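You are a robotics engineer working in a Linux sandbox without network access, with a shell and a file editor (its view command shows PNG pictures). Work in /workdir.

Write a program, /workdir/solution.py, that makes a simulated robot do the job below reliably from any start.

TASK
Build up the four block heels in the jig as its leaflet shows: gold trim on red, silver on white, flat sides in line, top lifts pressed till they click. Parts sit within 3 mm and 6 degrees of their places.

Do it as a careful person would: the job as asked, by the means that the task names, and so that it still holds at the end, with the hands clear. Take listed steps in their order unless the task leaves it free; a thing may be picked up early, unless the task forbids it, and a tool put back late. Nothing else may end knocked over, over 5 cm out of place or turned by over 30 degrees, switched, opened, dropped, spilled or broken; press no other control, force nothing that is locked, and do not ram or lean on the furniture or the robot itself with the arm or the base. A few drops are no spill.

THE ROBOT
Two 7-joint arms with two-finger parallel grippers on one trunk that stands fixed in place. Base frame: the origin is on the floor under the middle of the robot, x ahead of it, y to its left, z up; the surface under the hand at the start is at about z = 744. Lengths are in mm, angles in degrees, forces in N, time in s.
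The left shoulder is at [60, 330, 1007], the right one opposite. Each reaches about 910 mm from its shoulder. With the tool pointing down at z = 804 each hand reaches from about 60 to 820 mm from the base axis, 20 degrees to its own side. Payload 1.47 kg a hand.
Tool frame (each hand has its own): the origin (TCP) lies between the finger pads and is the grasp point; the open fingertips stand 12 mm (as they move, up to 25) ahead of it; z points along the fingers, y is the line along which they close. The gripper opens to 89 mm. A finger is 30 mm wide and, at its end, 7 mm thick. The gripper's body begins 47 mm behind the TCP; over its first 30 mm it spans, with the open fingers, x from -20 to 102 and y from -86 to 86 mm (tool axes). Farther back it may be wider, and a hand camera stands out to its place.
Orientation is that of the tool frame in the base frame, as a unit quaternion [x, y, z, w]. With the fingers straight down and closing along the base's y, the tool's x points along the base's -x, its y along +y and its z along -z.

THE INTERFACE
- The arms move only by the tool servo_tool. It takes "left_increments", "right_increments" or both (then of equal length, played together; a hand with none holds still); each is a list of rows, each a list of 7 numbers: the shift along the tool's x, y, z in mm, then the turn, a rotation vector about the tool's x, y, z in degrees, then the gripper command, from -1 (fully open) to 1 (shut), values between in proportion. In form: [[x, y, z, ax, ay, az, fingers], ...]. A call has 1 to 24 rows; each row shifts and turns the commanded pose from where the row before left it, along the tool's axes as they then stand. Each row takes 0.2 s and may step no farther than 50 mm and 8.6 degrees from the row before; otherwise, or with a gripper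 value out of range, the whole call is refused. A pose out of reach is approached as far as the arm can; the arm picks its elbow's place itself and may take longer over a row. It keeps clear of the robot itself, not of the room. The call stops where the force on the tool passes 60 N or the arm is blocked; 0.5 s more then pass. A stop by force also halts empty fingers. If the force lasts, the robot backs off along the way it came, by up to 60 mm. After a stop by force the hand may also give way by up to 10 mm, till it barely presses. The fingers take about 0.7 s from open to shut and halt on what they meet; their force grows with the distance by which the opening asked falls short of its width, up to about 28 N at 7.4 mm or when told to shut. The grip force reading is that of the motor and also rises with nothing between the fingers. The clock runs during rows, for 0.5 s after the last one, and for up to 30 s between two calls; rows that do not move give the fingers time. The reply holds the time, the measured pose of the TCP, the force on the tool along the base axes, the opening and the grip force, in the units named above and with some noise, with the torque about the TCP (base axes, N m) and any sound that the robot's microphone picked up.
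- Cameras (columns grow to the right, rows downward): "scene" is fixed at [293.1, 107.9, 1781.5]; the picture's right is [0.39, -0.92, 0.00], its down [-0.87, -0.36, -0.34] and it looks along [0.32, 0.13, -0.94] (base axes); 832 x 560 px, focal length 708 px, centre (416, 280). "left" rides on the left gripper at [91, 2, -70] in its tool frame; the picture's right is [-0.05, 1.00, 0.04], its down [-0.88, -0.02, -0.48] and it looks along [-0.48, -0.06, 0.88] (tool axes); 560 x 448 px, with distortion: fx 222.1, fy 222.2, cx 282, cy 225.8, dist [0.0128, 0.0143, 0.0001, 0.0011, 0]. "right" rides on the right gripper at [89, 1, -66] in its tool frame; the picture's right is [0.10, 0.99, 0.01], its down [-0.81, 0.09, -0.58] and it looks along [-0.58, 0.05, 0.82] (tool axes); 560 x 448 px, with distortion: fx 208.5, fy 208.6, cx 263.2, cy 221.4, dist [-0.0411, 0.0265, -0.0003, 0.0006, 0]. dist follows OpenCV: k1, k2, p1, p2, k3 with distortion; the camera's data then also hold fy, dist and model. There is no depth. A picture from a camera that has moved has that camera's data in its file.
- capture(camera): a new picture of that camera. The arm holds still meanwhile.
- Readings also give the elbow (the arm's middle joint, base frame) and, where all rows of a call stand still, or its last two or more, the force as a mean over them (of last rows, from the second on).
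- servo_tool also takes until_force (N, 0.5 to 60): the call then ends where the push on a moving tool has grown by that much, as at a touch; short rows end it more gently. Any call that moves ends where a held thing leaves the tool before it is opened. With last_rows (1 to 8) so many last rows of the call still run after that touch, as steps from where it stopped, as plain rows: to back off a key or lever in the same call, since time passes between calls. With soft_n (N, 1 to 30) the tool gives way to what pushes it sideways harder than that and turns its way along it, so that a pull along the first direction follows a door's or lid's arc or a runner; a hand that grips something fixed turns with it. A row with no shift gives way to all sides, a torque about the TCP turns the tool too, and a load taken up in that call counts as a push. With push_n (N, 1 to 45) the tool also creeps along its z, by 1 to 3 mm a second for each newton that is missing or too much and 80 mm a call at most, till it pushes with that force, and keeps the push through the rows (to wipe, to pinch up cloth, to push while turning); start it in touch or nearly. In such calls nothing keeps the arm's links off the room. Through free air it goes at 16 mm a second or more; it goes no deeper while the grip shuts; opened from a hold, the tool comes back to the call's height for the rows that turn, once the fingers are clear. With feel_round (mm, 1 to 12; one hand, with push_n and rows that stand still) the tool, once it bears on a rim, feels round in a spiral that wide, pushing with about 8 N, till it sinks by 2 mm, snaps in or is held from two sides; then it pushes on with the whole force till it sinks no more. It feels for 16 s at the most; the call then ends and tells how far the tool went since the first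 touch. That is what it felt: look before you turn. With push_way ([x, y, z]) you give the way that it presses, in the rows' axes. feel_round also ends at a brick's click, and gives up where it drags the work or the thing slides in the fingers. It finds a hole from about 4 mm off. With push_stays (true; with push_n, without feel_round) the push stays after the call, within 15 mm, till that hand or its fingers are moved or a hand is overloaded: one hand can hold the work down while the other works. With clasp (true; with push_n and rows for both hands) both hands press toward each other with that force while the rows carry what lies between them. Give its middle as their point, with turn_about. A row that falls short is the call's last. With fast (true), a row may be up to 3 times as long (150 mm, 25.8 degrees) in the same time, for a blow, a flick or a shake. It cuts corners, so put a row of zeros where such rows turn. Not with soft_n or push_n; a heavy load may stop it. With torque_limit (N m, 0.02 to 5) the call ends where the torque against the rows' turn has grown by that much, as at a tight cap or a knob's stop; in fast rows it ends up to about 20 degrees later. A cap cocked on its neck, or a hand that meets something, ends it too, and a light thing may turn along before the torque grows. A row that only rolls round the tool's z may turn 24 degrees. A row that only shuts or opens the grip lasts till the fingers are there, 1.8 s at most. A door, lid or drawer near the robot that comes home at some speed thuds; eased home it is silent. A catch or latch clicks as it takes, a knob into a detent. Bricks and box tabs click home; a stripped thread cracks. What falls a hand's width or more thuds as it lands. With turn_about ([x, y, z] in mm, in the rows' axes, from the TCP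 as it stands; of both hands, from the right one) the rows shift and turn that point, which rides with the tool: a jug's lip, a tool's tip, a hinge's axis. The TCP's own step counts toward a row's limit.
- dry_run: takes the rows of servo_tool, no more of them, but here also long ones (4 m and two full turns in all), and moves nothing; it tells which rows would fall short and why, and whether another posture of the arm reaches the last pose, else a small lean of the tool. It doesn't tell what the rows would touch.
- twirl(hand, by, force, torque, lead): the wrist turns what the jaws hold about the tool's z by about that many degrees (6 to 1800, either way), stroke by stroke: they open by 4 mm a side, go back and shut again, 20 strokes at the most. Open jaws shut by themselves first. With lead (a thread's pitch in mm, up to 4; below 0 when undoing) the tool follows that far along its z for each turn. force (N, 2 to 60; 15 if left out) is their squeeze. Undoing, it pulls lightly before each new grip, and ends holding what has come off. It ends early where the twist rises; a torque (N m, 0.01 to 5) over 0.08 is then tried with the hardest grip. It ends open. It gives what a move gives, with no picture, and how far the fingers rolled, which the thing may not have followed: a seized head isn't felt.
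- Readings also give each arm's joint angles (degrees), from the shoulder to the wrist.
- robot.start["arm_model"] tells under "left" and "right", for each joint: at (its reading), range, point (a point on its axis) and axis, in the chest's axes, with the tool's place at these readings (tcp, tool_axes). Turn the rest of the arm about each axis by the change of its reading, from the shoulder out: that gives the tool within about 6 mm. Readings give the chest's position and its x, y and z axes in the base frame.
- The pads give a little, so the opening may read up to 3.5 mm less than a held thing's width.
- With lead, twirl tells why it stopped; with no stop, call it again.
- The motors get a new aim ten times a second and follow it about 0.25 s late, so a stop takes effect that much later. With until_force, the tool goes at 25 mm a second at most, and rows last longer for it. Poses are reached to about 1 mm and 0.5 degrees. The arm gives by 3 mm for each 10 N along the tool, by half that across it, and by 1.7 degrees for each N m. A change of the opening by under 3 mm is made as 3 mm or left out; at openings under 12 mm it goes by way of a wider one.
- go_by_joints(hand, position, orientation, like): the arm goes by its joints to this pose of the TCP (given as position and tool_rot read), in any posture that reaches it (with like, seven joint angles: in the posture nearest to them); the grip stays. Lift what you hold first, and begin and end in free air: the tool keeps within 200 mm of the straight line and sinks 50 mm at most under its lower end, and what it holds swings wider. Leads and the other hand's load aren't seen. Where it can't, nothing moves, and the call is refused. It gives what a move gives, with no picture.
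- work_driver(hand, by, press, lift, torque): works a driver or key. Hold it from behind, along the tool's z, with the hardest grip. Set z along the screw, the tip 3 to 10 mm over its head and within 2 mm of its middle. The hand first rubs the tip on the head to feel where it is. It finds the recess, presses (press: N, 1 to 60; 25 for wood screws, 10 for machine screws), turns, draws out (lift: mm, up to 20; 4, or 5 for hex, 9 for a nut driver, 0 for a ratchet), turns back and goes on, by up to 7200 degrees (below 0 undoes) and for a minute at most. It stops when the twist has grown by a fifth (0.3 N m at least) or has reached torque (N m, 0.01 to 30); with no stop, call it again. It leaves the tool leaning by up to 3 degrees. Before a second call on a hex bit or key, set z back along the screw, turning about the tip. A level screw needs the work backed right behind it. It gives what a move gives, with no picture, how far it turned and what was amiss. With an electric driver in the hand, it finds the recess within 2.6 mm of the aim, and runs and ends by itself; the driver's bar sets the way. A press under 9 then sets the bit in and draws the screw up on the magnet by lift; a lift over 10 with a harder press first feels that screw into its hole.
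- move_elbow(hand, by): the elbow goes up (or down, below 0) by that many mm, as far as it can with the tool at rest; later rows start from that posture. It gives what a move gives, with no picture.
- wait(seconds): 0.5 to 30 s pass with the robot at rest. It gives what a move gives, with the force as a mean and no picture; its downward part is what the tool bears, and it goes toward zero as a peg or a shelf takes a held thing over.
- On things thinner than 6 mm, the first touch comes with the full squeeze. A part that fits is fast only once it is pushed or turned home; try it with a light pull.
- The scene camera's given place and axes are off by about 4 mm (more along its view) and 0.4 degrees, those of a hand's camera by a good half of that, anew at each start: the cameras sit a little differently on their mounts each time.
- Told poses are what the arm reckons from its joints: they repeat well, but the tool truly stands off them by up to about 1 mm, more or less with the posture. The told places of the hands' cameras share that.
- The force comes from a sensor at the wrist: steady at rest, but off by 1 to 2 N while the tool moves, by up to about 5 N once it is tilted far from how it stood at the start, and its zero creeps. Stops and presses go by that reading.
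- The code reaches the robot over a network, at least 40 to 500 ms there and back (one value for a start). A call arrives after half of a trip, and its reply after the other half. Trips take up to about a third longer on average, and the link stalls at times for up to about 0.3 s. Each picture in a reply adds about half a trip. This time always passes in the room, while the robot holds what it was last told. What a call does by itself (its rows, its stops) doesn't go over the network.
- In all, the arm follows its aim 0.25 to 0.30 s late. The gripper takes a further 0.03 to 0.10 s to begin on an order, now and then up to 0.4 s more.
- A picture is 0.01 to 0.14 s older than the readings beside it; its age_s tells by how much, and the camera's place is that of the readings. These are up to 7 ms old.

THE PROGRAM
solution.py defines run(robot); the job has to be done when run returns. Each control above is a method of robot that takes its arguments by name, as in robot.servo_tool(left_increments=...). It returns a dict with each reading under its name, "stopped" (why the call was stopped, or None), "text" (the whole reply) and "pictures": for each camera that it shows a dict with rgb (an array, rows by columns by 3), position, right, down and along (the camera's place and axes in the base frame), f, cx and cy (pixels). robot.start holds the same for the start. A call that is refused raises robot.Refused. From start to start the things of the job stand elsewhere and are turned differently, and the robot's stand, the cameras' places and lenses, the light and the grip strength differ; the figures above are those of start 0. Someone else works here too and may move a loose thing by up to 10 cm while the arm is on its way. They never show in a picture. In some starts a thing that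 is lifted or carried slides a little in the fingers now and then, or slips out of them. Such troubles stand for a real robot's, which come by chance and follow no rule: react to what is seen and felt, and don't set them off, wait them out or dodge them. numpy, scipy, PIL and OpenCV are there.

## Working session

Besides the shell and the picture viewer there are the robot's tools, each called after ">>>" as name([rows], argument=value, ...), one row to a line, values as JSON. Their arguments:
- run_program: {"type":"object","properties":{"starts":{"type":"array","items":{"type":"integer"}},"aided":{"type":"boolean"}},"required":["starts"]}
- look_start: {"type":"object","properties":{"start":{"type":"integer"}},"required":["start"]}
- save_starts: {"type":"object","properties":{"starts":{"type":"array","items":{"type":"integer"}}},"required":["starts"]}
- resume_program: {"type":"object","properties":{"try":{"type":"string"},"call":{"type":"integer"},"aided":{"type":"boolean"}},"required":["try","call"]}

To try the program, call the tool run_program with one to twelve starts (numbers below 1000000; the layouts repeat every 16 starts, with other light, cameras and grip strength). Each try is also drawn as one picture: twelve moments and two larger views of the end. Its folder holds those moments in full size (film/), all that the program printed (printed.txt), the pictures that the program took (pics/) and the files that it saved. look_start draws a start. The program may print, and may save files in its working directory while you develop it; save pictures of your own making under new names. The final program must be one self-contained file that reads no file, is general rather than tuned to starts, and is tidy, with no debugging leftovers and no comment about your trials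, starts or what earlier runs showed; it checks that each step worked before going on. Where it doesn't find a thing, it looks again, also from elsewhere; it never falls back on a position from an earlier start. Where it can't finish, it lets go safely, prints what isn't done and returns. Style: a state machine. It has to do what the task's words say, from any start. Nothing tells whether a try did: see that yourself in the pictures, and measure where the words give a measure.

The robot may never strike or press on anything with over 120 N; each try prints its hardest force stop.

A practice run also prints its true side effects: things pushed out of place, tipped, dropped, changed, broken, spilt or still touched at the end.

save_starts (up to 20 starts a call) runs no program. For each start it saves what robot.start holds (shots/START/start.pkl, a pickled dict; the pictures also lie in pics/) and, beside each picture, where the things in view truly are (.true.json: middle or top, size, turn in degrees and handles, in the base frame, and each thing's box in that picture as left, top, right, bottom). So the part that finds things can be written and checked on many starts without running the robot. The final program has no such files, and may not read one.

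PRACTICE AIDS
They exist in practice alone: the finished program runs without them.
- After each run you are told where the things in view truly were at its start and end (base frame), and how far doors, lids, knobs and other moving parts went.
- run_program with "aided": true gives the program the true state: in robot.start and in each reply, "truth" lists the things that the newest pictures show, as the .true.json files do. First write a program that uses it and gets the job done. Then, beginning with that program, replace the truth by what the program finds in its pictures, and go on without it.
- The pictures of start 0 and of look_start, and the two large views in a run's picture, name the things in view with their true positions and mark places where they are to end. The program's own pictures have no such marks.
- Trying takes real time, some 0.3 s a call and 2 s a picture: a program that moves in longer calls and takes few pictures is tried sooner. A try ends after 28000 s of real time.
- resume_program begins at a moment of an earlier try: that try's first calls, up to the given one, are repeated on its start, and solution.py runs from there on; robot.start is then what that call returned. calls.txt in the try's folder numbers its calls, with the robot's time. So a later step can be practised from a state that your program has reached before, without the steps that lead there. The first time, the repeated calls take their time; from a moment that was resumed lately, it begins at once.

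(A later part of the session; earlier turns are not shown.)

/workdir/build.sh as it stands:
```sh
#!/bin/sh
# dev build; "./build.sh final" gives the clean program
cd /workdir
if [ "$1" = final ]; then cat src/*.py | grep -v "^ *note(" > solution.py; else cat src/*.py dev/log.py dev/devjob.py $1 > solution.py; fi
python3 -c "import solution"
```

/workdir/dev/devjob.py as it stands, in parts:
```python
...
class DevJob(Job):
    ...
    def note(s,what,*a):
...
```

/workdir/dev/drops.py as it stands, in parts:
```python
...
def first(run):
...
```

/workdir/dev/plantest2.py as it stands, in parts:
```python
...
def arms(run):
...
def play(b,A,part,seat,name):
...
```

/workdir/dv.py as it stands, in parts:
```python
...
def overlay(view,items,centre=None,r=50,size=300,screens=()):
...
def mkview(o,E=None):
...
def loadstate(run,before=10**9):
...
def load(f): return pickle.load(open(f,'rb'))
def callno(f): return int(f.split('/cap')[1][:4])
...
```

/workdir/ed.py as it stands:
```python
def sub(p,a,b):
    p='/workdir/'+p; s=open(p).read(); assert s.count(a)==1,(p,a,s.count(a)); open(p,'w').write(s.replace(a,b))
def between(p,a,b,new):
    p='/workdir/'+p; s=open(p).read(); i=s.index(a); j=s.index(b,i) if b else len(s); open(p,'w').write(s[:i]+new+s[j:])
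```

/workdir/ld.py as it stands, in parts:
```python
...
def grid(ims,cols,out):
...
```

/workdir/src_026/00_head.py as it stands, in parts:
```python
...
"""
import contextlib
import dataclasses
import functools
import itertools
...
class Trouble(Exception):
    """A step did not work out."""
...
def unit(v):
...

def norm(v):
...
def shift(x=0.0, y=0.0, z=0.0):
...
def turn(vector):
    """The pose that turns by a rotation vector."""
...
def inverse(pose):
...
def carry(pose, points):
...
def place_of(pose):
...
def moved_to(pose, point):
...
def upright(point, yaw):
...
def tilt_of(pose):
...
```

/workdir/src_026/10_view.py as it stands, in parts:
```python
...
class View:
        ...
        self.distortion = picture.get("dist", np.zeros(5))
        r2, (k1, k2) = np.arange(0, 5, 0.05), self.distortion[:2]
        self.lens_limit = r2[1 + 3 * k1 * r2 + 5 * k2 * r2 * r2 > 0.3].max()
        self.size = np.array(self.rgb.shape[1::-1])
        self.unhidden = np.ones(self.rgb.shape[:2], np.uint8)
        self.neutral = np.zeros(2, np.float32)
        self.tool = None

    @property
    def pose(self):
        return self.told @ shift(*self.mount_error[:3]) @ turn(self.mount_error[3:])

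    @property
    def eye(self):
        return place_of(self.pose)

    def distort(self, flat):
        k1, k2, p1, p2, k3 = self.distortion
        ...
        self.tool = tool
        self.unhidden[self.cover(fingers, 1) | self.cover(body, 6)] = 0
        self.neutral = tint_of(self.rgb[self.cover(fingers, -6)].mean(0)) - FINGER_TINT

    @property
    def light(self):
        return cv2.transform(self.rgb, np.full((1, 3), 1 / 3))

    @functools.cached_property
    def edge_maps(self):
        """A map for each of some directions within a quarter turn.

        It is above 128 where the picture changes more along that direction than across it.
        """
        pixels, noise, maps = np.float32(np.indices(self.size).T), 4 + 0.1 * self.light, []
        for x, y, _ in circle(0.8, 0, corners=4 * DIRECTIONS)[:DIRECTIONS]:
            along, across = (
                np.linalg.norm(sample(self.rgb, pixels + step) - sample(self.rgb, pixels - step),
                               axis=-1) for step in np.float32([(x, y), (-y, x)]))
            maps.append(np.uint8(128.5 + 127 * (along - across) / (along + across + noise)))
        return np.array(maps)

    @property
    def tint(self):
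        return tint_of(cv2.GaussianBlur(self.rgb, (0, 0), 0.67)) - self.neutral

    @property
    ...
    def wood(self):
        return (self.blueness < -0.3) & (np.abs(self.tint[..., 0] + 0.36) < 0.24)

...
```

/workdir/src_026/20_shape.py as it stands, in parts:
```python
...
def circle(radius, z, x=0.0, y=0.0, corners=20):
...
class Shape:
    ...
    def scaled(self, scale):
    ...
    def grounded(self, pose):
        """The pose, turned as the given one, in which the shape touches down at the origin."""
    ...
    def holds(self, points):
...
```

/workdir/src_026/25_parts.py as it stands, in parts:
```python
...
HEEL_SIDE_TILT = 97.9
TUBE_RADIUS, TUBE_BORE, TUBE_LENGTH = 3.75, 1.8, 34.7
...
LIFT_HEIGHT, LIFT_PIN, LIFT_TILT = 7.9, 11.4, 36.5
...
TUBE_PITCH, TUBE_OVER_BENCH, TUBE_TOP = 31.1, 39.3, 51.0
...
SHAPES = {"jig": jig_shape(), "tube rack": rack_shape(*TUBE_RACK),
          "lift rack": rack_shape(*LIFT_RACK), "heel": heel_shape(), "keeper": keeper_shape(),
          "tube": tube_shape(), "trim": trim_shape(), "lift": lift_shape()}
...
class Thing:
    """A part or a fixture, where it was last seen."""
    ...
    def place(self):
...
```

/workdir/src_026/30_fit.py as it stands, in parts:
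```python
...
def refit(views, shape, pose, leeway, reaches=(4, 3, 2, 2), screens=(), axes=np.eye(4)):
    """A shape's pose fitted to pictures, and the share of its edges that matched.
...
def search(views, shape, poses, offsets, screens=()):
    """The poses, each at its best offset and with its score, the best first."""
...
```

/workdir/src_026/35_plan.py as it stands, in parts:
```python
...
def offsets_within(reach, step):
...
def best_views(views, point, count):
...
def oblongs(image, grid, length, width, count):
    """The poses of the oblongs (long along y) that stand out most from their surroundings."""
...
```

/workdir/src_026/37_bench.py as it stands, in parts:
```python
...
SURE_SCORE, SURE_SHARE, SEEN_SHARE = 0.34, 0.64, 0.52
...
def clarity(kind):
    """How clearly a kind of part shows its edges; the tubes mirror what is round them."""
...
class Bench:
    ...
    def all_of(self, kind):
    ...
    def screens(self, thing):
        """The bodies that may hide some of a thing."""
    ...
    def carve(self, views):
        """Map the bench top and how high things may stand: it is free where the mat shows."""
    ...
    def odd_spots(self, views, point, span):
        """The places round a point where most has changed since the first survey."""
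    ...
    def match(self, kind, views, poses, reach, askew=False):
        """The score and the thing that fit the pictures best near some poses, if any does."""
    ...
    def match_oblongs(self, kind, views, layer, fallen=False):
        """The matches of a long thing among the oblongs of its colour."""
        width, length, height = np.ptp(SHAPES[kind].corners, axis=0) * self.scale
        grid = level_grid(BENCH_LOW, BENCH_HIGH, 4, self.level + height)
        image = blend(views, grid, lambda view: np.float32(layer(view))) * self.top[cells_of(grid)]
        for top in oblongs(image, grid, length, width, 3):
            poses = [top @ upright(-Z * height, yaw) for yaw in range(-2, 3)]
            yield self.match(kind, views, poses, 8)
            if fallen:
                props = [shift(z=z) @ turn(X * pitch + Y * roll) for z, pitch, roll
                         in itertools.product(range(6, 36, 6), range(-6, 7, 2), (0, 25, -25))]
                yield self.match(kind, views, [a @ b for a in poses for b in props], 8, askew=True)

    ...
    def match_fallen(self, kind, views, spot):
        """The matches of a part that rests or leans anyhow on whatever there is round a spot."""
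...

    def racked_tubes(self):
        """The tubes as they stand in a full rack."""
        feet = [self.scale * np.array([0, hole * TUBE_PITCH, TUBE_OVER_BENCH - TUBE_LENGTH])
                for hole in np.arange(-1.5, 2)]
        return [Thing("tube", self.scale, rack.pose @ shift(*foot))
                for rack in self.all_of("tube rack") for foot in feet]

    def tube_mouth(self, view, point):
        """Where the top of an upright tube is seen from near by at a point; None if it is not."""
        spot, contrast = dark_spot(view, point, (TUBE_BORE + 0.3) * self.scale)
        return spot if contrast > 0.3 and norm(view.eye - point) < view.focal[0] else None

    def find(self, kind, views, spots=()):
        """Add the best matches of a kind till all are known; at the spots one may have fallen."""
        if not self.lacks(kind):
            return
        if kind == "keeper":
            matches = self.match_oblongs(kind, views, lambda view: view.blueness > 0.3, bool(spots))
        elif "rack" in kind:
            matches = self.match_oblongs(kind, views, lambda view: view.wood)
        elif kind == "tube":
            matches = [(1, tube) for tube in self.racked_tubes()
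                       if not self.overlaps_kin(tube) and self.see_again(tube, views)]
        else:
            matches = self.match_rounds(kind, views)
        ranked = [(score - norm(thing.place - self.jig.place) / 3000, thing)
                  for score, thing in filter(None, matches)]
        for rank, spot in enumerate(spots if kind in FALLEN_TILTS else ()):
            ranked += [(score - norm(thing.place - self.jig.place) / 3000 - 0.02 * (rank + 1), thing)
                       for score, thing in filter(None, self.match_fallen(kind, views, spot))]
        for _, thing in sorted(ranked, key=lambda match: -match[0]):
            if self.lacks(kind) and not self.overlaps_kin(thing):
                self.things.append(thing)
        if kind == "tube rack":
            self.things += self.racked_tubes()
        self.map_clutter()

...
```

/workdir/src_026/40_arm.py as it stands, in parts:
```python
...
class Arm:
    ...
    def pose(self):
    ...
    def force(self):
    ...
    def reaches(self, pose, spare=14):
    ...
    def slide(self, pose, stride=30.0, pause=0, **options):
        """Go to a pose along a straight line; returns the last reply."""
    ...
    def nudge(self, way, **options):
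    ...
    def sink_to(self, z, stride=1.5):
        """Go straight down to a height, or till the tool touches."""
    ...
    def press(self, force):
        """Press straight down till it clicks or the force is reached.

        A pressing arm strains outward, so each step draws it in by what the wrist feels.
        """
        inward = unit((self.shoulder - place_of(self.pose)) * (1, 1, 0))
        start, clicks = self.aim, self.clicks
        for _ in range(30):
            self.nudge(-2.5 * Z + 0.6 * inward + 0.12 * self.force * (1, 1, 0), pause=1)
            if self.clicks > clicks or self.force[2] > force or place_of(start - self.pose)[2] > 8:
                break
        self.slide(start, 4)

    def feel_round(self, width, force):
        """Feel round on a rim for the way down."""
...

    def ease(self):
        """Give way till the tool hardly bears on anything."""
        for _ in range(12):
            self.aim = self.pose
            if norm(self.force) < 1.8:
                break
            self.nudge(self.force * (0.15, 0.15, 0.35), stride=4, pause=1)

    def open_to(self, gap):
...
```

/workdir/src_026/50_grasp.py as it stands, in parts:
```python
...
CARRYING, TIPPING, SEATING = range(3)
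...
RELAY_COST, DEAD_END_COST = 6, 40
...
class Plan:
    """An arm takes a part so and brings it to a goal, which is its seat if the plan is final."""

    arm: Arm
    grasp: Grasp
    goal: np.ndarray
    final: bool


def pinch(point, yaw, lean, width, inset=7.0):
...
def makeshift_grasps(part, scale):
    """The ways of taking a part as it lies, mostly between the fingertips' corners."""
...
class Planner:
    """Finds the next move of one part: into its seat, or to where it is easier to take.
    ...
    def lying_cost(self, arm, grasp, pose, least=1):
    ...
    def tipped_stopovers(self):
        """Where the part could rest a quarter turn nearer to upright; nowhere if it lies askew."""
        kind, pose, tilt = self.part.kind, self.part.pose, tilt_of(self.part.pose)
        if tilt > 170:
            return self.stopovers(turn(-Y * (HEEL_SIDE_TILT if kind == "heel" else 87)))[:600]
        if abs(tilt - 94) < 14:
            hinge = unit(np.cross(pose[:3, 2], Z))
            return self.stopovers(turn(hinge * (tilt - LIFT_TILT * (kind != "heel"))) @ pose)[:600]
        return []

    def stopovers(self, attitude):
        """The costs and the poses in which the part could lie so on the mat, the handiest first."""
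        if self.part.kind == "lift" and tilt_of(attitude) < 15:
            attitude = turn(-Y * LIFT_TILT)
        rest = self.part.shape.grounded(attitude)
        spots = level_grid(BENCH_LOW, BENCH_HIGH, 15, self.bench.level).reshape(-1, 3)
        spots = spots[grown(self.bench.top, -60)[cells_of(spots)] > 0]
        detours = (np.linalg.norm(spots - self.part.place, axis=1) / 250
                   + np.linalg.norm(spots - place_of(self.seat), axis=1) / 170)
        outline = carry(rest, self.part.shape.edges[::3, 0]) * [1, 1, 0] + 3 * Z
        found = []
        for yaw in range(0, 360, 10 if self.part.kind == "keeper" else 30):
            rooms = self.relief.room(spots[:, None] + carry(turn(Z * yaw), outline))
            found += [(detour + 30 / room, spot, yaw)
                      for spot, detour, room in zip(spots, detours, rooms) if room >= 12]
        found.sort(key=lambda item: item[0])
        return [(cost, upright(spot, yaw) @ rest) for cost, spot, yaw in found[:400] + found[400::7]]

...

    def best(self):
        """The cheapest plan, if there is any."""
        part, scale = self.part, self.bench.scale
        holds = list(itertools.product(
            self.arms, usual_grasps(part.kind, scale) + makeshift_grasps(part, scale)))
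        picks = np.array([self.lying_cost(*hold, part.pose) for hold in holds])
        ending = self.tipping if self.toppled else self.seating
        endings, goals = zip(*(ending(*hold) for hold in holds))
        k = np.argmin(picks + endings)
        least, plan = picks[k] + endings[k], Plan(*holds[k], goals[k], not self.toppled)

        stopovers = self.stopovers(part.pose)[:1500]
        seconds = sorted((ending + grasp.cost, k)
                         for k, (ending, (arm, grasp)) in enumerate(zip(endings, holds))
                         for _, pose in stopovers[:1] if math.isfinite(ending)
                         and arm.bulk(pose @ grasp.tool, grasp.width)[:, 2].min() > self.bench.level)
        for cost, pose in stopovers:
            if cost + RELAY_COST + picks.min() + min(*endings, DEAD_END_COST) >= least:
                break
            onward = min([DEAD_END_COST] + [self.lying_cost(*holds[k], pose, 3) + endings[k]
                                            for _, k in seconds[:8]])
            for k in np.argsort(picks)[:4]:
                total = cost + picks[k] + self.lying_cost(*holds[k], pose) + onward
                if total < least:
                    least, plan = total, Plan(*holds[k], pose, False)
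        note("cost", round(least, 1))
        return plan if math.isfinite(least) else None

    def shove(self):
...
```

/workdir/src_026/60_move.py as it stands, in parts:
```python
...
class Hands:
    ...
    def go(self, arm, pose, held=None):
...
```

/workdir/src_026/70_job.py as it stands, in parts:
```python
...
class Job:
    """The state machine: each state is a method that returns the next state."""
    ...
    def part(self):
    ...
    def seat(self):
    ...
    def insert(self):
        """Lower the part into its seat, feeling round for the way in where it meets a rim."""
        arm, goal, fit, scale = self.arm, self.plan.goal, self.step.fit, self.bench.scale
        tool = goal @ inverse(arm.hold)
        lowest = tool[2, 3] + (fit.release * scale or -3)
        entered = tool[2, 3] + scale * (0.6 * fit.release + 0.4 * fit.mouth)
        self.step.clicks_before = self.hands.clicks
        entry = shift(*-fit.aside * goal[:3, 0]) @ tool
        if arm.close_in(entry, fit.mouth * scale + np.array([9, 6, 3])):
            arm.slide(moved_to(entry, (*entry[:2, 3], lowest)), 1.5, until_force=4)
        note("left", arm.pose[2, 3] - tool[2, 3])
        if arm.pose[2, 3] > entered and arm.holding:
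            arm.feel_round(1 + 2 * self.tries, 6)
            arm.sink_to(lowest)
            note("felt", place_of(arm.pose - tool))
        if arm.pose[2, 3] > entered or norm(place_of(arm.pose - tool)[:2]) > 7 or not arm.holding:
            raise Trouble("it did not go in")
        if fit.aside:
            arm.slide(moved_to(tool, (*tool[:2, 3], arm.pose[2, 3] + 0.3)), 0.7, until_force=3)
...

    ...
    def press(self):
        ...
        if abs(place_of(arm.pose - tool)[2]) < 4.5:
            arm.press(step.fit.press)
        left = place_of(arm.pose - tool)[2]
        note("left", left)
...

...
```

View /workdir/v/a.png

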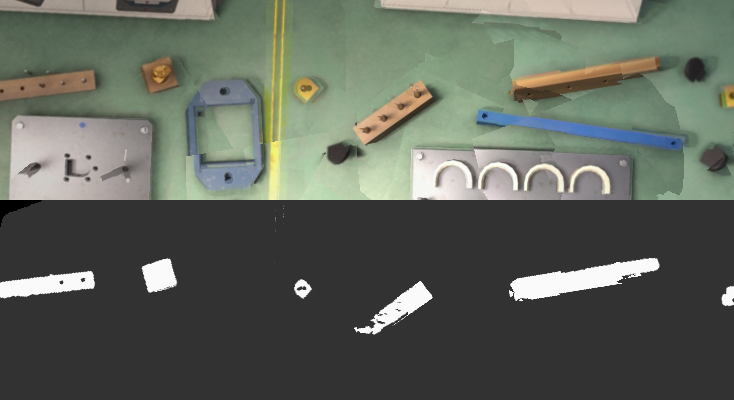

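```bash
cd /workdir && python3 - <<'E'
from ed import *
sub('src/10_view.py','(self.blueness < -0.3) & (np.abs(self.tint[..., 0] + 0.36) < 0.24)','(self.blueness < -0.19) & (np.abs(self.tint[..., 0] + 0.34) < 0.26)')
sub('src/37_bench.py','oblongs(image, grid, length, width, 3)','oblongs(image, grid, length, width, 3 if kind == "keeper" else 8)')
E
cat > dev/t.py <<'E'
import dv,sys
from dev.drops import *
dv.SURE_SCORE=0.2; dv.SURE_SHARE=0.5
for run in sorted(glob.glob('runs/02[456]*'))[int(sys.argv[1])::2]:
  b,vs=first(run[5:]); b.things=b.things[:1]; b.carve(vs); out=[]
  for m in filter(None,b.match_oblongs('tube rack',vs,lambda v:v.wood)):
    sc,t=m; b.things.append(t); tubes=b.racked_tubes(); b.things.pop()
    ts=[search(best_views(vs,t.place,5),u.shape,[u.pose],offsets_within(1,.5),[t.body])[0][0] for u in tubes]
    out.append((round(float(sc),2),round(norm(t.place-b.jig.place)),*np.round(100*np.array(ts)).astype(int).tolist()))
  print(run[5:],sorted(out)[::-1][:3],flush=True)
E
python3 -m dev.t 0 > /tmp/a & python3 -m dev.t 1 >/tmp/b; wait; cat /tmp/a /tmp/b
```

```text
024_start10 [(0.58, 179, 20, 20, 13, 22), (0.42, 682, 11, 14, 21, 5), (0.41, 172, 2, -1, -1, -2)]
024_start14 [(0.52, 207, 18, 19, 18, 15), (0.46, 682, 7, 6, 12, 4), (0.41, 227, 0, -1, 2, 0)]
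024_start13 [(0.51, 229, 17, 20, 17, 18), (0.48, 690, 9, 15, 11, 6), (0.37, 230, 3, 2, 7, 1)]
024_start31 [(0.61, 239, 30, 31, 28, 10), (0.37, 179, -3, -4, 0, 1), (0.3, 193, -1, 2, 6, 6)]
025_start18 [(0.51, 206, 20, 21, 25, 19), (0.36, 220, -3, 0, 1, 0), (0.26, 242, 2, 2, 0, -2)]Traceback (most recent call last):
  File "<frozen runpy>", line 203, in _run_module_as_main
  File "<frozen runpy>", line 88, in _run_code
  File "/workdir/dev/t.py", line 5, in <module>
    b,vs=first(run[5:]); b.things=b.things[:1]; b.carve(vs); out=[]
         ~~~~~^^^^^^^^^
  File "/workdir/dev/drops.py", line 16, in first
    f=sorted(glob.glob(f'runs/{run}/state*.pkl'))[0]; b,E,d=loadstate(run+'/..//'+run,int(f[-8:-4])) if 0 else loadstate(run,int(f[-8:-4]))
      ~~~~~~~~~~~~~~~~~~~~~~~~~~~~~~~~~~~~~~~~~~~^^^
IndexError: list index out of range
Traceback (most recent call last):
  File "/workdir/dev/t.py", line 5, in <module>
    b,vs=first(run[5:]); b.things=b.things[:1]; b.carve(vs); out=[]
         ~~~~~^^^^^^^^^
  File "/workdir/dev/drops.py", line 16, in first
    f=sorted(glob.glob(f'runs/{run}/state*.pkl'))[0]; b,E,d=loadstate(run+'/..//'+run,int(f[-8:-4])) if 0 else loadstate(run,int(f[-8:-4]))
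      ~~~~~~~~~~~~~~~~~~~~~~~~~~~~~~~~~~~~~~~~~~~^^^
IndexError: list index out of range
```

```bash
cd /workdir && rm -rf runs/025_start16 runs/025_start21 runs/025_start22 runs/025_start27 runs/025_start28; sed -i "s/02\[456\]/02[56]/" dev/t.py; python3 -m dev.t 0 > /tmp/a & python3 -m dev.t 1 >/tmp/b; wait; cat /tmp/a /tmp/b | cut -c1-90
```

```text
025_start18 [(0.51, 206, 20, 21, 25, 19), (0.36, 220, -3, 0, 1, 0), (0.26, 242, 2, 2, 0, -
025_start23 [(0.56, 257, 23, 26, 21, 19)]
025_start47 [(0.58, 238, 23, 26, 23, 11), (0.44, 739, 12, 16, 7, 7), (0.36, 220, 2, 0, 0, 
026_start21 [(0.53, 220, 28, 28, 29, 30), (0.48, 746, 11, 15, 4, 4), (0.36, 697, 0, -1, 0,
026_start27 [(0.55, 202, 21, 20, 16, 10), (0.35, 175, -1, 1, -2, -2), (0.32, 219, -1, -1, 
026_start33 [(0.56, 212, 24, 27, 22, 21), (0.38, 217, 5, -1, -2, 0), (0.38, 176, 1, -1, -3
026_start41 [(0.55, 226, 13, 14, 24, 21), (0.28, 249, 0, 1, 5, 0)]
026_start45 [(0.54, 228, 21, 25, 27, 29), (0.45, 689, 10, 13, 6, 3), (0.36, 229, -1, 3, 3,
025_start19 [(0.54, 216, 22, 23, 20, 20), (0.38, 752, 9, 9, 5, 2), (0.36, 171, 1, 2, 1, 1)
025_start24 [(0.56, 221, 24, 23, 22, 21), (0.37, 203, 2, 1, 4, 0)]
026_start16 [(0.57, 171, 21, 22, 26, 30), (0.37, 186, -1, -1, -1, -3), (0.35, 218, 5, 0, -
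026_start22 [(0.5, 197, 20, 15, 15, 14), (0.4, 729, 14, 18, 8, 5), (0.34, 180, 2, -2, -2, 
026_start28 [(0.59, 191, 24, 32, 31, 33), (0.42, 624, 6, 0, 2, 4), (0.38, 180, -2, -4, 0, 
026_start36 [(0.52, 198, 28, 28, 27, 18), (0.37, 667, 6, 1, 3, 2), (0.32, 173, -1, -2, -1,
026_start42 [(0.54, 179, 22, 24, 17, 21), (0.47, 684, 7, 14, 16, 0), (0.42, 734, 2, -1, 2,
```

```bash
cd /workdir && python3 - <<'E'
from ed import *
B='src/37_bench.py'
between(B,'    def racked_tubes(self):','    def tube_mouth','''    def racked_tubes(self, racks):
        """The tubes as they stand in full racks."""
        feet = [self.scale * np.array([0, hole * TUBE_PITCH, TUBE_OVER_BENCH - TUBE_LENGTH])
                for hole in np.arange(-1.5, 2)]
        return [Thing("tube", self.scale, rack.pose @ shift(*foot))
                for rack in racks for foot in feet]

    def holds_tubes(self, rack, views):
        views, offsets = best_views(views, rack.place, 5), offsets_within(1, 0.5)
        return np.mean([search(views, tube.shape, [tube.pose], offsets, [rack.body])[0][0]
                        for tube in self.racked_tubes([rack])]) > 0.12

''')
sub(B,'''            matches = self.match_oblongs(kind, views, lambda view: view.wood)
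''','''            matches = [match for match in self.match_oblongs(kind, views, lambda view: view.wood)
                       if match and (kind != "tube rack" or self.holds_tubes(match[1], views))]
''')
sub(B,'for tube in self.racked_tubes()\n','for tube in self.racked_tubes(self.all_of("tube rack"))\n')
sub(B,'self.things += self.racked_tubes()','self.things += self.racked_tubes(self.all_of(kind))')
E
./build.sh; ./lg.sh 026_start41 'lift 1' 175 | grep -v 'STATE\| u5 ' | head -42; ./lg.sh 026_start36 'lift 2 press' 175 | tail -22
```

```text
435 830.5 go_by r p [488.7, -539.6, 993.6] F [1.4, -0.1, 0.4] gap 40.8 0.1 
436 832.6 go_by r p [149.9, -680.0, 1082.0] F [1.2, -0.1, 0.8] gap 40.8 0.0 
437 834.8 go_by l p [480.7, 532.9, 973.7] F [0.0, 0.7, 0.1] gap 40.8 0.1 
438 837.7 go_by l p [580.1, 204.8, 835.8] F [-0.2, 1.1, 0.6] gap 40.8 0.0 
439 840.0 l [0. 0. 0.] p [580.1, 204.5, 835.8] F [0.0, 1.1, 0.6] gap 46.0 0.0 
# seen lift share 0.97 moved [0.15 0.14 0. ] turned [-0.4 0. -0.5] true-est [-0.2 1.1 1.1] yaw 0.2 tilt 36/35.4
# seen lift share 0.87 moved [0.06 0.18 0.01] turned [ 0.1 -0. 0.1] true-est [-0.3 0.9 1.1] yaw 0.2 tilt 36/35.4
446 849.6 l [0. 0. 0.] p [581.0, 205.7, 776.1] F [0.0, 1.3, 0.9] gap 31.7 27.4 
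# held lift share 0.65 moved [-0.04 -0.31 -0.03] turned [ 0. 2.4 -0. ] true-est [0.4 0.8 0.9] yaw 0.2 tilt 36/37.8
448 852.3 l [ 34.79 -0.3 -48.88] p [580.4, 205.8, 835.7] F [0.0, 1.0, 0.3] gap 31.7 28.8 
449 856.1 go_by l p [570.1, 102.0, 875.3] F [0.0, 0.2, 0.0] gap 31.7 28.2 
# held lift share 0.67 moved [ 0.74 0.1 -0.01] turned [ 0. -1.5 0.1] true-est [ 0.3 -0.4 0.4] yaw -0.5 tilt 5/1.8
# spot [1. 0.4]
454 862.4 l [ 0.25 -0.31 16.26] u4 p [570.6, 102.7, 845.8] F [0.0, 0.3, 0.8] gap 32.8 27.9 stop5: touch
# left 10.738626984727262
455 879.8 l [0. 0. 0.] {'push_n': 6, 'feel_round': 3, 'push_way': [0.013412804571451732, 0.0008615661302667368, 0.9999096731091919]} p [567.1, 98.2, 845.7] F [2.1, 1.9, 4.5] g
456 880.9 l [ 0.31 -0.26 -1.58] p [566.1, 98.1, 846.2] F [1.1, 2.2, 3.8] gap 32.8 28.0 
457 882.1 l [ 0.16 -0.3 -1.33] p [565.2, 98.1, 846.5] F [1.4, 1.3, 2.7] gap 32.8 28.3 
458 883.3 l [ 0.2 -0.17 -0.95] p [565.0, 98.2, 846.6] F [0.5, 0.7, 0.9] gap 32.8 27.9 
459 884.8 l [ 0.23 0.09 14.54] u4 p [565.7, 98.1, 846.3] F [0.8, 1.3, 1.2] gap 32.8 27.8 stop4: touch
# felt [-4.16 -4.56 11.24]
# TROUBLE lift 1 insert it did not go in
460 886.0 l [ 0.12 -0.17 -0.42] p [565.2, 97.6, 846.7] F [0.6, 0.5, 0.6] gap 32.8 27.9 
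461 888.5 l [ -0.45 -0.27 -45. ] p [565.4, 97.4, 891.6] F [0.0, 0.4, 0.0] gap 32.8 27.8 
462 889.7 go_by l p [570.2, 102.2, 875.7] F [0.4, 0.1, -0.3] gap 32.8 28.2 
# held lift share 0.82 moved [-1.79 0.01 -0.02] turned [0.1 0.6 0.3] true-est [-0.5 0.3 0.3] yaw -0.1 tilt 3/0.6
# spot [-2.6 -2.45]
467 896.0 l [ 0.17 0.15 16.26] u4 p [568.5, 99.7, 845.3] F [0.2, 0.1, 0.5] gap 32.8 28.0 stop5: touch
# left 10.298581677518541
468 913.4 l [0. 0. 0.] {'push_n': 6, 'feel_round': 5, 'push_way': [0.02071042655167512, -0.0006875474525514772, 0.9997852797028698]} p [569.5, 94.9, 846.7] F [0.7, 1.8, 5.1] g
469 914.6 l [ 0.02 -0.25 -1.89] p [568.4, 94.3, 847.3] F [1.3, 1.1, 3.6] gap 32.8 28.0 
470 915.8 l [ 0.11 -0.14 -1.37] p [568.1, 94.3, 847.4] F [1.0, 0.8, 2.5] gap 32.8 28.0 
471 917.0 l [ 0.07 -0.1 -0.98] p [568.1, 94.5, 847.4] F [0.6, 0.6, 0.9] gap 32.8 27.9 
472 918.5 l [ 0.4 -0.03 15.39] u4 p [568.8, 94.7, 847.2] F [0.3, 0.5, 0.6] gap 32.8 27.9 stop4: touch
# felt [ 0.48 -5.19 12.2 ]
# TROUBLE lift 1 insert it did not go in
473 921.1 l [ -1.17 0.08 -44.98] p [567.0, 94.5, 892.0] F [-0.3, -0.1, 0.0] gap 32.8 27.9 
474 922.1 go_by l p [568.4, 100.1, 875.5] F [-0.1, 0.1, 0.1] gap 32.8 27.9 
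# held lift share 0.78 moved [-0.02 0. 0.02] turned [ 0.1 -0.1 -0. ] true-est [-0.9 0.1 0.9] yaw -0.8 tilt 4/0.5
# spot [0. 0.]
479 928.5 l [ 0.43 -0.03 16.26] u4 p [570.9, 102.2, 845.8] F [-0.1, 0.0, 0.5] gap 32.8 27.9 stop6: touch
# left 10.775550884328709
563 957.3 l [-0.99 0.02 2.5 ] p [590.6, 50.3, 841.5] F [-3.5, 2.0, 40.5] gap 0.0 22.2 
564 958.3 l [-0.99 0.06 2.5 ] p [590.5, 50.3, 841.5] F [-3.1, 2.1, 44.0] gap 0.0 22.1 
565 959.3 l [-0.95 0.03 2.5 ] p [590.4, 50.4, 841.5] F [-3.1, 1.5, 46.4] gap 0.0 21.2 
566 960.8 l [-0.92 0.09 2.5 ] p [591.3, 50.7, 842.1] F [-1.4, 0.6, 2.0] gap 0.0 21.6 stops so far: 1 | stop2: the arm was blocked; the commanded pose is now the measured one
567 961.8 l [-0.69 0.08 2.5 ] p [591.3, 50.5, 842.1] F [-0.6, 0.4, 5.4] gap 0.0 22.3 stops so far: 1
568 962.8 l [-0.59 0.06 2.5 ] p [591.5, 50.4, 842.1] F [-1.4, 0.8, 8.2] gap 0.0 22.0 stops so far: 1
569 963.8 l [-0.7 0.06 2.5 ] p [591.5, 50.3, 842.0] F [-1.2, 1.1, 11.9] gap 0.0 22.1 stops so far: 1
570 964.8 l [-0.7 0.02 2.5 ] p [591.7, 50.2, 842.0] F [-2.1, 1.4, 14.5] gap 0.0 21.4 stops so far: 1
571 965.8 l [-0.81 0.04 2.5 ] p [591.8, 50.2, 842.0] F [-4.7, 2.6, 20.3] gap 0.0 21.6 stops so far: 1
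572 966.8 l [-1.15 0.07 2.5 ] p [591.8, 50.1, 842.0] F [-2.2, 1.5, 21.0] gap 0.0 21.7 stops so far: 1
573 967.8 l [-0.82 0.04 2.5 ] p [591.9, 50.1, 842.0] F [-2.8, 1.3, 24.9] gap 0.0 22.3 stops so far: 1
574 968.8 l [-0.88 0.09 2.5 ] p [591.7, 50.2, 842.0] F [-1.7, 1.2, 27.2] gap 0.0 22.3 stops so far: 1
575 969.8 l [-0.75 0.04 2.5 ] p [591.8, 50.1, 841.9] F [-3.2, 1.9, 31.3] gap 0.0 22.4 stops so far: 1
576 970.8 l [-0.95 0.06 2.5 ] p [591.7, 50.1, 841.9] F [-2.3, 1.9, 33.7] gap 0.0 22.0 stops so far: 1
577 971.8 l [-0.86 0. 2.5 ] p [591.7, 50.1, 841.9] F [-2.7, 1.6, 37.5] gap 0.0 21.8 stops so far: 1
578 972.8 l [-0.88 0.06 2.5 ] p [591.8, 50.1, 841.9] F [-3.8, 2.3, 40.3] gap 0.0 22.2 stops so far: 1
579 973.8 l [-1.04 0.05 2.5 ] p [591.7, 50.1, 841.9] F [-3.6, 2.6, 44.1] gap 0.0 21.7 stops so far: 1
580 974.8 l [-1.04 0.01 2.5 ] p [591.7, 50.1, 841.9] F [-3.9, 2.1, 46.5] gap 0.0 21.8 stops so far: 1
581 977.4 l [ 9.96 0.24 -35.06] p [589.8, 51.0, 842.0] F [0.0, 0.3, 3.2] gap 0.0 22.2 stops so far: 1
# left -0.45879058915886617
582 978.5 l [ 0. -0.04 -45. ] p [587.6, 51.3, 885.7] F [-0.6, 0.4, -0.1] gap 0.0 23.0 stops so far: 1
583 979.9 l [0. 0. 0.] p [587.5, 51.1, 885.8] F [-0.7, 0.4, -0.2] gap 50.2 0.0 stops so far: 1
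```

```bash
cd /workdir && python3 - <<'E'
from ed import *
A='src/40_arm.py'; J='src/70_job.py'
between(A,'        for _ in range(30):\n            self.nudge(-2.5','        self.slide(start, 4)','''        for _ in range(30):
            reply = self.nudge(-2.5 * Z + 0.6 * inward + 0.12 * self.force * (1, 1, 0), pause=1)
            if (reply["stopped"] or self.clicks > clicks or self.force[2] > force
                    or place_of(start - self.pose)[2] > 8):
                break
''')
sub(A,'''    def ease(self):''','''    def tap_round(self, z):
        """Tap round on a rim, without dragging it, till the tool gets down to a height."""
        over = shift(z=2.5) @ self.aim
        for offset in np.vstack([circle(1.1, 0, corners=6), circle(2.1, 0, corners=11)]):
            self.nudge(Z * (over[2, 3] - self.aim[2, 3]))
            self.slide(shift(*offset) @ over)
            self.sink_to(z - 1.5)
            if self.pose[2, 3] < z or not self.holding:
                break

    def ease(self):''')
sub(J,'''            arm.feel_round(1 + 2 * self.tries, 6)
''','''            if self.step.kind == "lift" and self.tries != 2:
                arm.tap_round(entered)
            else:
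                arm.feel_round(1 + 2 * self.tries, 6)
''')
sub(J,'''            arm.press(step.fit.press)
''','''            arm.press(step.fit.press * (0.6 if self.hands.clicks > step.clicks_before else 1))
''')
E
./build.sh; cat dev/oddtest.py; ./lg.sh 026_start41 'keeper' 200 | grep -E 'lost|PLAN|TROUB|left the'; ./lg.sh 026_start36 'heel 4' 200 | grep -E 'lost|PLAN|left the'
```

```text
import dv
from dev.drops import *
usual={}; ims=[]; dv.SURE_SCORE=0.2; dv.SURE_SHARE=0.5
for run,tag,kind,b,vs,p,T in [c for a in sys.argv[2:] for c in cases(a)]:
    if run not in usual: b0,v0=first(run); usual[run]=b0.oddities(v0)
    if not T or norm((T[0]['centre']-p)[:2])>100 or T[0]['centre'][2]-b.level>40: continue
    t0=time.time(); raw=b.oddities(vs); odd=raw-0.8*usual[run]; grid=level_grid(BENCH_LOW,BENCH_HIGH,4,b.level)
    d=np.linalg.norm((grid-p)[...,:2],axis=2); w=np.float32(odd/(1+(d/80)**2)); out=[]; best=None
    for a in peaks(w,6,4,0.01):
        m=b.find_fallen(kind,vs,grid[a])
        if m:
            th=m[1]; c=carry(th.pose,th.shape.bodies[0].mean(0)); sh=refit(vs,th.shape,th.pose,(.01,)*6,(2,),b.screens(th))[1]
            out.append(f"d{norm(c-T[0]['centre']):.0f} t{tilt_of(th.pose):.0f} {m[0]:.2f}/{sh:.2f}")
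            if not best or m[0]>best[0]: best=m
    print(run[9:],tag,T[0]['tilt'],out,f'{time.time()-t0:.0f}s',flush=True)
    if best: ims.append(overlay(vs[1],[best[1].body],carry(best[1].pose,best[1].shape.bodies[0].mean(0)),35,120))
    for v in vs: v.__dict__.pop('edge_maps',0)
cv2.imwrite(f'v/{sys.argv[1]}.png',np.hstack(ims+[ims[0]*0]*(12-len(ims)))[...,::-1])
170 310.4 go_by l p [538.3, -1.5, 857.4] F [-0.4, 0.2, 0.4] gap 0.0 22.4 stopped (left hand): the held thing left the tool; the commanded pose is now the measured one
# TROUBLE keeper carry_over the left arm was stopped on its way: stopped (left hand): the held thing left the tool; the commanded pose is now the measured one
# TROUBLE keeper check it is not in its place
# ! lost at [539. -1. 745.] [([494.0, -8.0, 763.0], -72.0, 4)]
# PLAN keeper left [494.35 -8.3 756.07] t3>0 g2 lean 3 0 yaw -90 final
# PLAN tube 1 left [743.27 181.18 748.79] t0>0 g2 lean 0 0 yaw 20 final
142 254.7 go_by r p [568.6, -207.6, 859.9] F [-0.1, 1.5, 0.5] gap 0.0 16.6 stopped (right hand): the held thing left the tool; the commanded pose is now the measured one
# TROUBLE heel 4 carry_over the right arm was stopped on its way: stopped (right hand): the held thing left the tool; the commanded pose is now the measured one
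# ! lost at [ 568. -207. 738.] [([563.0, -226.0, 762.0], -25.0, 0)]
# PLAN heel 4 right [ 563.12 -225.38 737.12] t0>0 g2 lean 0 0 yaw 0 final
```

```bash
cd /workdir && python3 - <<'E'
from ed import *
sub('src/00_head.py','import contextlib\n','import contextlib\nimport copy\n')
sub('src/10_view.py','''    @property
    def light(self):''','''    @functools.cached_property
    def halved(self):
        """The same view at half the size, where edges are broad and speckles are gone."""
        view = copy.copy(self)
        vars(view).pop("edge_maps", None)
        view.rgb, view.unhidden = cv2.pyrDown(self.rgb), self.unhidden[::2, ::2].copy()
        view.focal, view.middle, view.size = self.focal / 2, self.middle / 2, (self.size + 1) // 2
        return view

    @property
    def light(self):''')
E
cat > dev/t.py <<'E'
import dv,sys
from dev.drops import *
run='026_start16'; ims=[]
for call in (103,135):
    b,E,d=loadstate(run,call); vs=[mkview(load(f),E) for f in sorted(glob.glob(f'runs/{run}/cap*.pkl')) if callno(f)<=call][-3:]
    b.usual_oddities=0; spots=b.odd_spots(vs,np.array([597,301,b.level]),80); print(np.round(spots)[:,:2].tolist())
    spot=spots[0]; shape=SHAPES['heel'].scaled(b.scale); t0=time.time()
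    rests=[(shape.grounded(turn(Y*t)@turn(Z*s)),t) for t in range(10,180,20) for s in range(0,360,20)]
    poses=[upright((*spot[:2],b.jig.place[2]),w)@r for r,t in rests for w in np.arange(0,360,20/math.sin(math.radians(t)))]
    H=[v.halved for v in vs]; th=Thing('heel',b.scale,poses[0]); sc=b.screens(th)
    G=search(H,shape,poses,np.vstack([offsets_within(20,2.5)+Z*z for z in (0,4,8)])); print(len(poses),time.time()-t0)
    F=[refit(H,shape,p,(3,3,2,8,8,10),(3,2,2),sc)[0] for _,p in G[:60]]
    S=[search(H,shape,[p],np.zeros((1,3)),sc)[0][0] for p in F]; print(time.time()-t0)
    for k in np.argsort(S)[::-1][:8]:
        p,sh=refit(vs,shape,F[k],(3,3,2,8,8,10),(3,2,2),sc); s=search(vs,shape,[p],np.zeros((1,3)),sc)[0][0]
        print(k,f'{G[k][0]:.2f} {S[k]:.2f} -> {s:.2f}/{sh:.2f}',carry(p,Z*22).round(),round(tilt_of(p)))
        if k==np.argmax(S): ims+=[overlay(v,[(shape,p)],carry(p,Z*22),50,180,sc) for v in vs]
grid(ims,6,'v/a.png')
E
python3 -m dev.t
```

```text
[[572.0, 316.0], [596.0, 312.0], [564.0, 340.0], [568.0, 292.0], [548.0, 232.0]]
1908 11.23080825805664
12.131971597671509
6 0.22 0.40 -> 0.39/0.79 [584. 325. 785.] 64
0 0.24 0.40 -> 0.39/0.79 [584. 325. 785.] 64
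2 0.24 0.35 -> 0.35/0.73 [583. 324. 786.] 66
3 0.23 0.35 -> 0.33/0.77 [583. 325. 786.] 63
20 0.20 0.33 -> 0.34/0.76 [583. 325. 785.] 63
52 0.18 0.32 -> 0.32/0.71 [583. 325. 784.] 66
41 0.18 0.31 -> 0.29/0.70 [583. 325. 786.] 63
30 0.19 0.30 -> 0.31/0.56 [582. 324. 787.] 66
[[572.0, 316.0], [596.0, 312.0], [568.0, 340.0], [568.0, 292.0], [548.0, 236.0]]
1908 11.682331562042236
12.570067405700684
5 0.22 0.40 -> 0.40/0.86 [583. 325. 785.] 64
1 0.24 0.38 -> 0.40/0.85 [583. 325. 785.] 65
0 0.26 0.34 -> 0.32/0.68 [582. 325. 786.] 65
4 0.22 0.34 -> 0.32/0.67 [582. 324. 786.] 66
25 0.19 0.33 -> 0.31/0.70 [583. 325. 786.] 64
2 0.22 0.32 -> 0.35/0.70 [583. 325. 786.] 61
24 0.19 0.28 -> 0.24/0.55 [581. 325. 789.] 68
53 0.19 0.26 -> 0.21/0.52 [575. 328. 791.] 68
```

View /workdir/v/a.png

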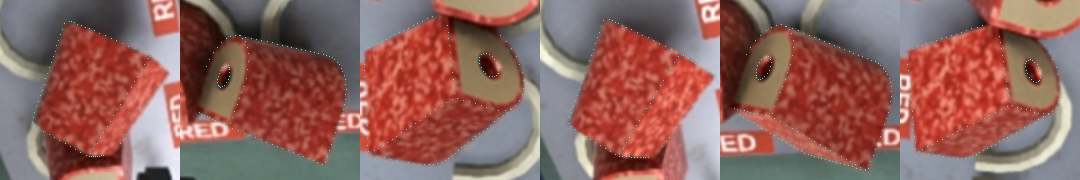

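```bash
cd /workdir && python3 - <<'E'
from ed import *
B='src/37_bench.py'
between(B,'FALLEN_TILTS = ','\n\ndef clarity','''STEADY_TILTS = {"heel": (0, HEEL_SIDE_TILT, 180), "tube": (0, 90), "trim": (0, 90),
                "lift": (90, 180)}
ASKEW_TILTS = {"heel": range(10, 180, 20), "tube": (25, 45, 65, 80), "trim": range(10, 90, 17),
               "lift": range(10, 180, 20)}
''')
between(B,'        guesses = search(views[:4]','        fits = [pose for pose, share','''        if askew and kind != "tube":
            coarse = [view.halved for view in views[:3]]
            offsets = np.vstack([offsets_within(reach + 5, 2.5) + Z * z for z in (0, 4, 8)])
            poses, reach = [refit(coarse, thing.shape, pose, leeway, (3, 2, 2), screens)[0]
                            for _, pose in search(coarse, thing.shape, poses, offsets)[:60]], 0
        guesses = search(views[:4], thing.shape, poses, offsets_within(reach, 1.5))
        fits = [refit(views, thing.shape, pose, leeway, (3, 2, 2), screens)
                for _, pose in guesses[:25 if askew else 6]]
''')
between(B,'        ways = range(90, 270, 10) if kind','            yield self.match(kind, views, poses, 15, askew)','''        shape, step = SHAPES[kind].scaled(self.scale), 10 if kind == "tube" else 20
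        for floor, askew in itertools.product(floors, (False, True)):
            spins = range(0, 360, 360 if kind == "tube" else 24 if askew else 90)
            poses = []
            for tilt, spin in itertools.product((ASKEW_TILTS if askew else STEADY_TILTS)[kind], spins):
                rest = shape.grounded(turn(Y * tilt) @ turn(Z * spin))
                ways = np.arange(0, 360, step / math.sin(math.radians(tilt)) if askew else step)
                poses += [upright((*spot[:2], floor), way) @ rest for way in ways]
''')
E
python3 - <<'E'
import json,glob,collections
T=collections.defaultdict(collections.Counter)
for f in glob.glob('/workdir/shots/*/pics/*scene*.true.json'):
    d=json.load(open(f)); L=d if isinstance(d,list) else d.get('things',d)
    for t in L: T[t['name']][t.get('tilt')]+=1
print(dict(T))
E
python3 -c "
from dv import *
for r in ['020_start5','016_start5','026_start21','025_start23']: print(r,[t.kind for t in loadstate(r)[0].things if 'rack' in t.kind])"; grep -n "tube" src/50_grasp.py
```

```text
{'keeper bar': Counter({0: 56}), 'red block heel': Counter({0: 112}), 'steel heel tube': Counter({0: 224}), 'gold trim plate': Counter({0: 112}), 'white block heel': Counter({0: 112}), 'silver trim plate': Counter({0: 112}), 'top lift': Counter({36: 154, 0: 14})}
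020_start5 ['tube rack', 'lift rack']
016_start5 ['tube rack', 'lift rack']
026_start21 ['tube rack']
025_start23 ['tube rack']
10:               "tube": [(0, 0, TUBE_LENGTH - 6)], "trim": [(0, 0, 4)], "lift": [(0, 0, 4)]}
47:    if kind == "tube":
101:        square = (norm(closing) if part.kind == "tube" else closing.max()) > 0.98
102:        good_for = (SEATING if part.kind == "tube" and lean > 50 else TIPPING) if square else CARRYING
125:    A toppled part is tipped up by a quarter turn at a time; only a tube needs no tipping.
131:        self.toppled = tilt_of(part.pose) > 60 and part.kind != "tube"
139:        step = {"tube": 30, "keeper": 180}.get(self.part.kind, 360)
140:        above = shift(z={"keeper": 45, "tube": 15, "lift": 8}.get(self.part.kind, 1))
```

```bash
cd /workdir; cat > dev/t.py <<'E'
from dev.plantest2 import *
run='018_start11'; A=arms(run)
b,E,d=loadstate(run,170); part=b.all_of('tube')[-1]
print([(t.kind,t.place.round()) for t in b.things if norm(t.place[:2]-(447,299))<90])
for yaw in (100,140,180,220):
  part.pose=upright((447,310,b.level),yaw)@part.shape.grounded(turn(Y*90))
  P=Planner(b,A,part,seat(b,'tube',3)); G=makeshift_grasps(part,b.scale)
  c=[(P.lying_cost(a,g,part.pose),a.side,g) for a in A for g in G]; print(yaw,len(G),sum(math.isfinite(x[0]) for x in c))
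E
python3 -m dev.t
```

```text
[('lift', array([440., 336., 755.]))]
100 324 0
140 324 0
180 324 42
220 324 33
```

```bash
cd /workdir && python3 - <<'E'
from ed import *
G='src/50_grasp.py'; J='src/70_job.py'; B='src/37_bench.py'
sub(G,'''        square = (norm(closing) if part.kind == "tube" else closing.max()) > 0.98
''','''        square = (norm(closing) if tilt_of(part.pose) > 60 else closing.max()) > 0.98
''')
sub(G,'''        good_for = (SEATING if part.kind == "tube" and lean > 50 else TIPPING) if square else CARRYING
''','''        good_for = CARRYING if not square else SEATING if part.kind == "tube" and lean > 50 else TIPPING
''')
between(G,'''        """Where the part could rest a quarter turn''','''    def stopovers(''','''        """Where the part could rest on its next face toward upright."""
        kind, pose, tilt = self.part.kind, self.part.pose, tilt_of(self.part.pose)
        side, up = (HEEL_SIDE_TILT, 0) if kind == "heel" else (87, LIFT_TILT)
        if tilt > 170:
            return self.stopovers(turn(-Y * side))[:600]
        hinge = unit(np.cross(pose[:3, 2], Z))
        return self.stopovers(turn(hinge * (tilt - (side if tilt > 112 else up))) @ pose)[:600]

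''')
sub(G,'''    goal: np.ndarray
    final: bool
''','''    goal: np.ndarray
    final: bool
    cost: float
''')
sub(G,'''        least, plan = picks[k] + endings[k], Plan(*holds[k], goals[k], not self.toppled)
''','''        plan = Plan(*holds[k], goals[k], not self.toppled, picks[k] + endings[k])
''')
sub(G,'min(*endings, DEAD_END_COST) >= least:','min(*endings, DEAD_END_COST) >= plan.cost:')
sub(G,'''                if total < least:
                    least, plan = total, Plan(*holds[k], pose, False)
        note("cost", round(least, 1))
        return plan if math.isfinite(least) else None
''','''                if total < plan.cost:
                    plan = Plan(*holds[k], pose, False, total)
        note("cost", round(plan.cost, 1))
        return plan
''')
sub(G,'''    def best(self):
        """The cheapest plan, if there is any."""
''','''    def best(self):
        """The cheapest plan, if there is any; either end of a lying tube may be its top."""
        part, plan = self.part, self.cheapest()
        if part.kind == "tube" and tilt_of(part.pose) > 60:
            pose = part.pose
            part.pose = pose @ shift(z=TUBE_LENGTH * self.bench.scale) @ turn(X * 180)
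            plan, part.pose = min((plan, pose), (self.cheapest(), part.pose),
                                  key=lambda way: way[0].cost)
        return plan if math.isfinite(plan.cost) else None

    def cheapest(self):
''')
between(B,'        for rank, spot in enumerate(spots if kind','        for _, thing in sorted(ranked','''        for rank, spot in enumerate(spots if kind in ASKEW_TILTS else ()):
            matches = list(filter(None, self.match_fallen(kind, views, spot)))
            ranked += [(score - norm(thing.place - self.jig.place) / 3000 - 0.02 * (rank + 1), thing)
                       for score, thing in matches]
            if any(score > (SURE_SCORE + 0.06) * clarity(kind) for score, _ in matches):
                break
''')
E
cat > dev/drop.py <<'E'


# practice only: let parts fall on their way, and let the real recovery deal with them
class DevJob(DevJob):
    def __init__(s, robot):
        s.rng=np.random.default_rng(int(sum(robot.start['left_position'])*10)+SEED); s.dropped=set()
        super().__init__(robot)
    def choose(s):
        if s.step.troubles>=4 or s.step.moves>9:
            print('GAVE UP',s.step); s.step.done=True
            if s.step.kind in('heel','keeper'): return s.finish
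        if next((t for t in s.steps if not t.done),s.step).kind==STOP: return s.finish
        return Job.choose(s)
    def carry_over(s):
        arm,part=s.arm,s.part
        if part.kind not in DROP or s.step in s.dropped: return Job.carry_over(s)
        s.dropped.add(s.step)
        over=s.step.fit.mouth+(50 if part.kind in('heel','keeper') else 30)
        end=shift(z=over)@s.plan.goal@inverse(arm.hold); f=s.rng.choice([0.4,0.7,0.9,1.0])
        p=place_of(arm.pose)*(1-f)+place_of(end)*f; p[2]=end[2,3]+s.rng.uniform(0,20)*(f<1); way=unit(place_of(end-arm.pose)*(1,1,0))*(40 if f<1 else 10)
        T=moved_to(end,p-way)@turn(Y*s.rng.uniform(-1,1)*(25 if part.kind=='heel' else 3))
        if not arm.reaches(T): T=shift(*-way)@end
        s.hands.go(arm,T,part)
        arm.grip=-1.; arm.nudge(way*2,stride=35); arm.open_to(0); arm.nudge(-way/2)
        s.robot.note('! dropped',f)
        raise Trouble('let fall')
E
echo 'DROP=("heel","keeper"); STOP="tube"; SEED=0' > r.py; ./build.sh "r.py dev/drop.py"
cat > dev/t.py <<'E'
from dev.plantest2 import *
run='026_start16'; call=103; A=arms(run); t0=time.time()
b,E,d=loadstate(run,call); vs=[mkview(load(f),E) for f in sorted(glob.glob(f'runs/{run}/cap*.pkl')) if callno(f)<=call][-3:]; b.carved=cv2.imdecode(d['carved'],0)
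b.find('heel',vs,b.odd_spots(vs,np.array([597,301,b.level]),80)); print(time.time()-t0)
play(b,A,b.things[-1],seat(b,'heel',1),'x')
E
python3 -m dev.t
```

```text
65.60783314704895
x [570. 310. 776.]
    cost 13.3 left g1 c7.5 t64>0 lean 15 49 [466. 305. 744.] 37.1s
    cost 0.9 left g2 c0.3 t0>0 lean 0 0 [597. 301. 756.] 1.5s
```

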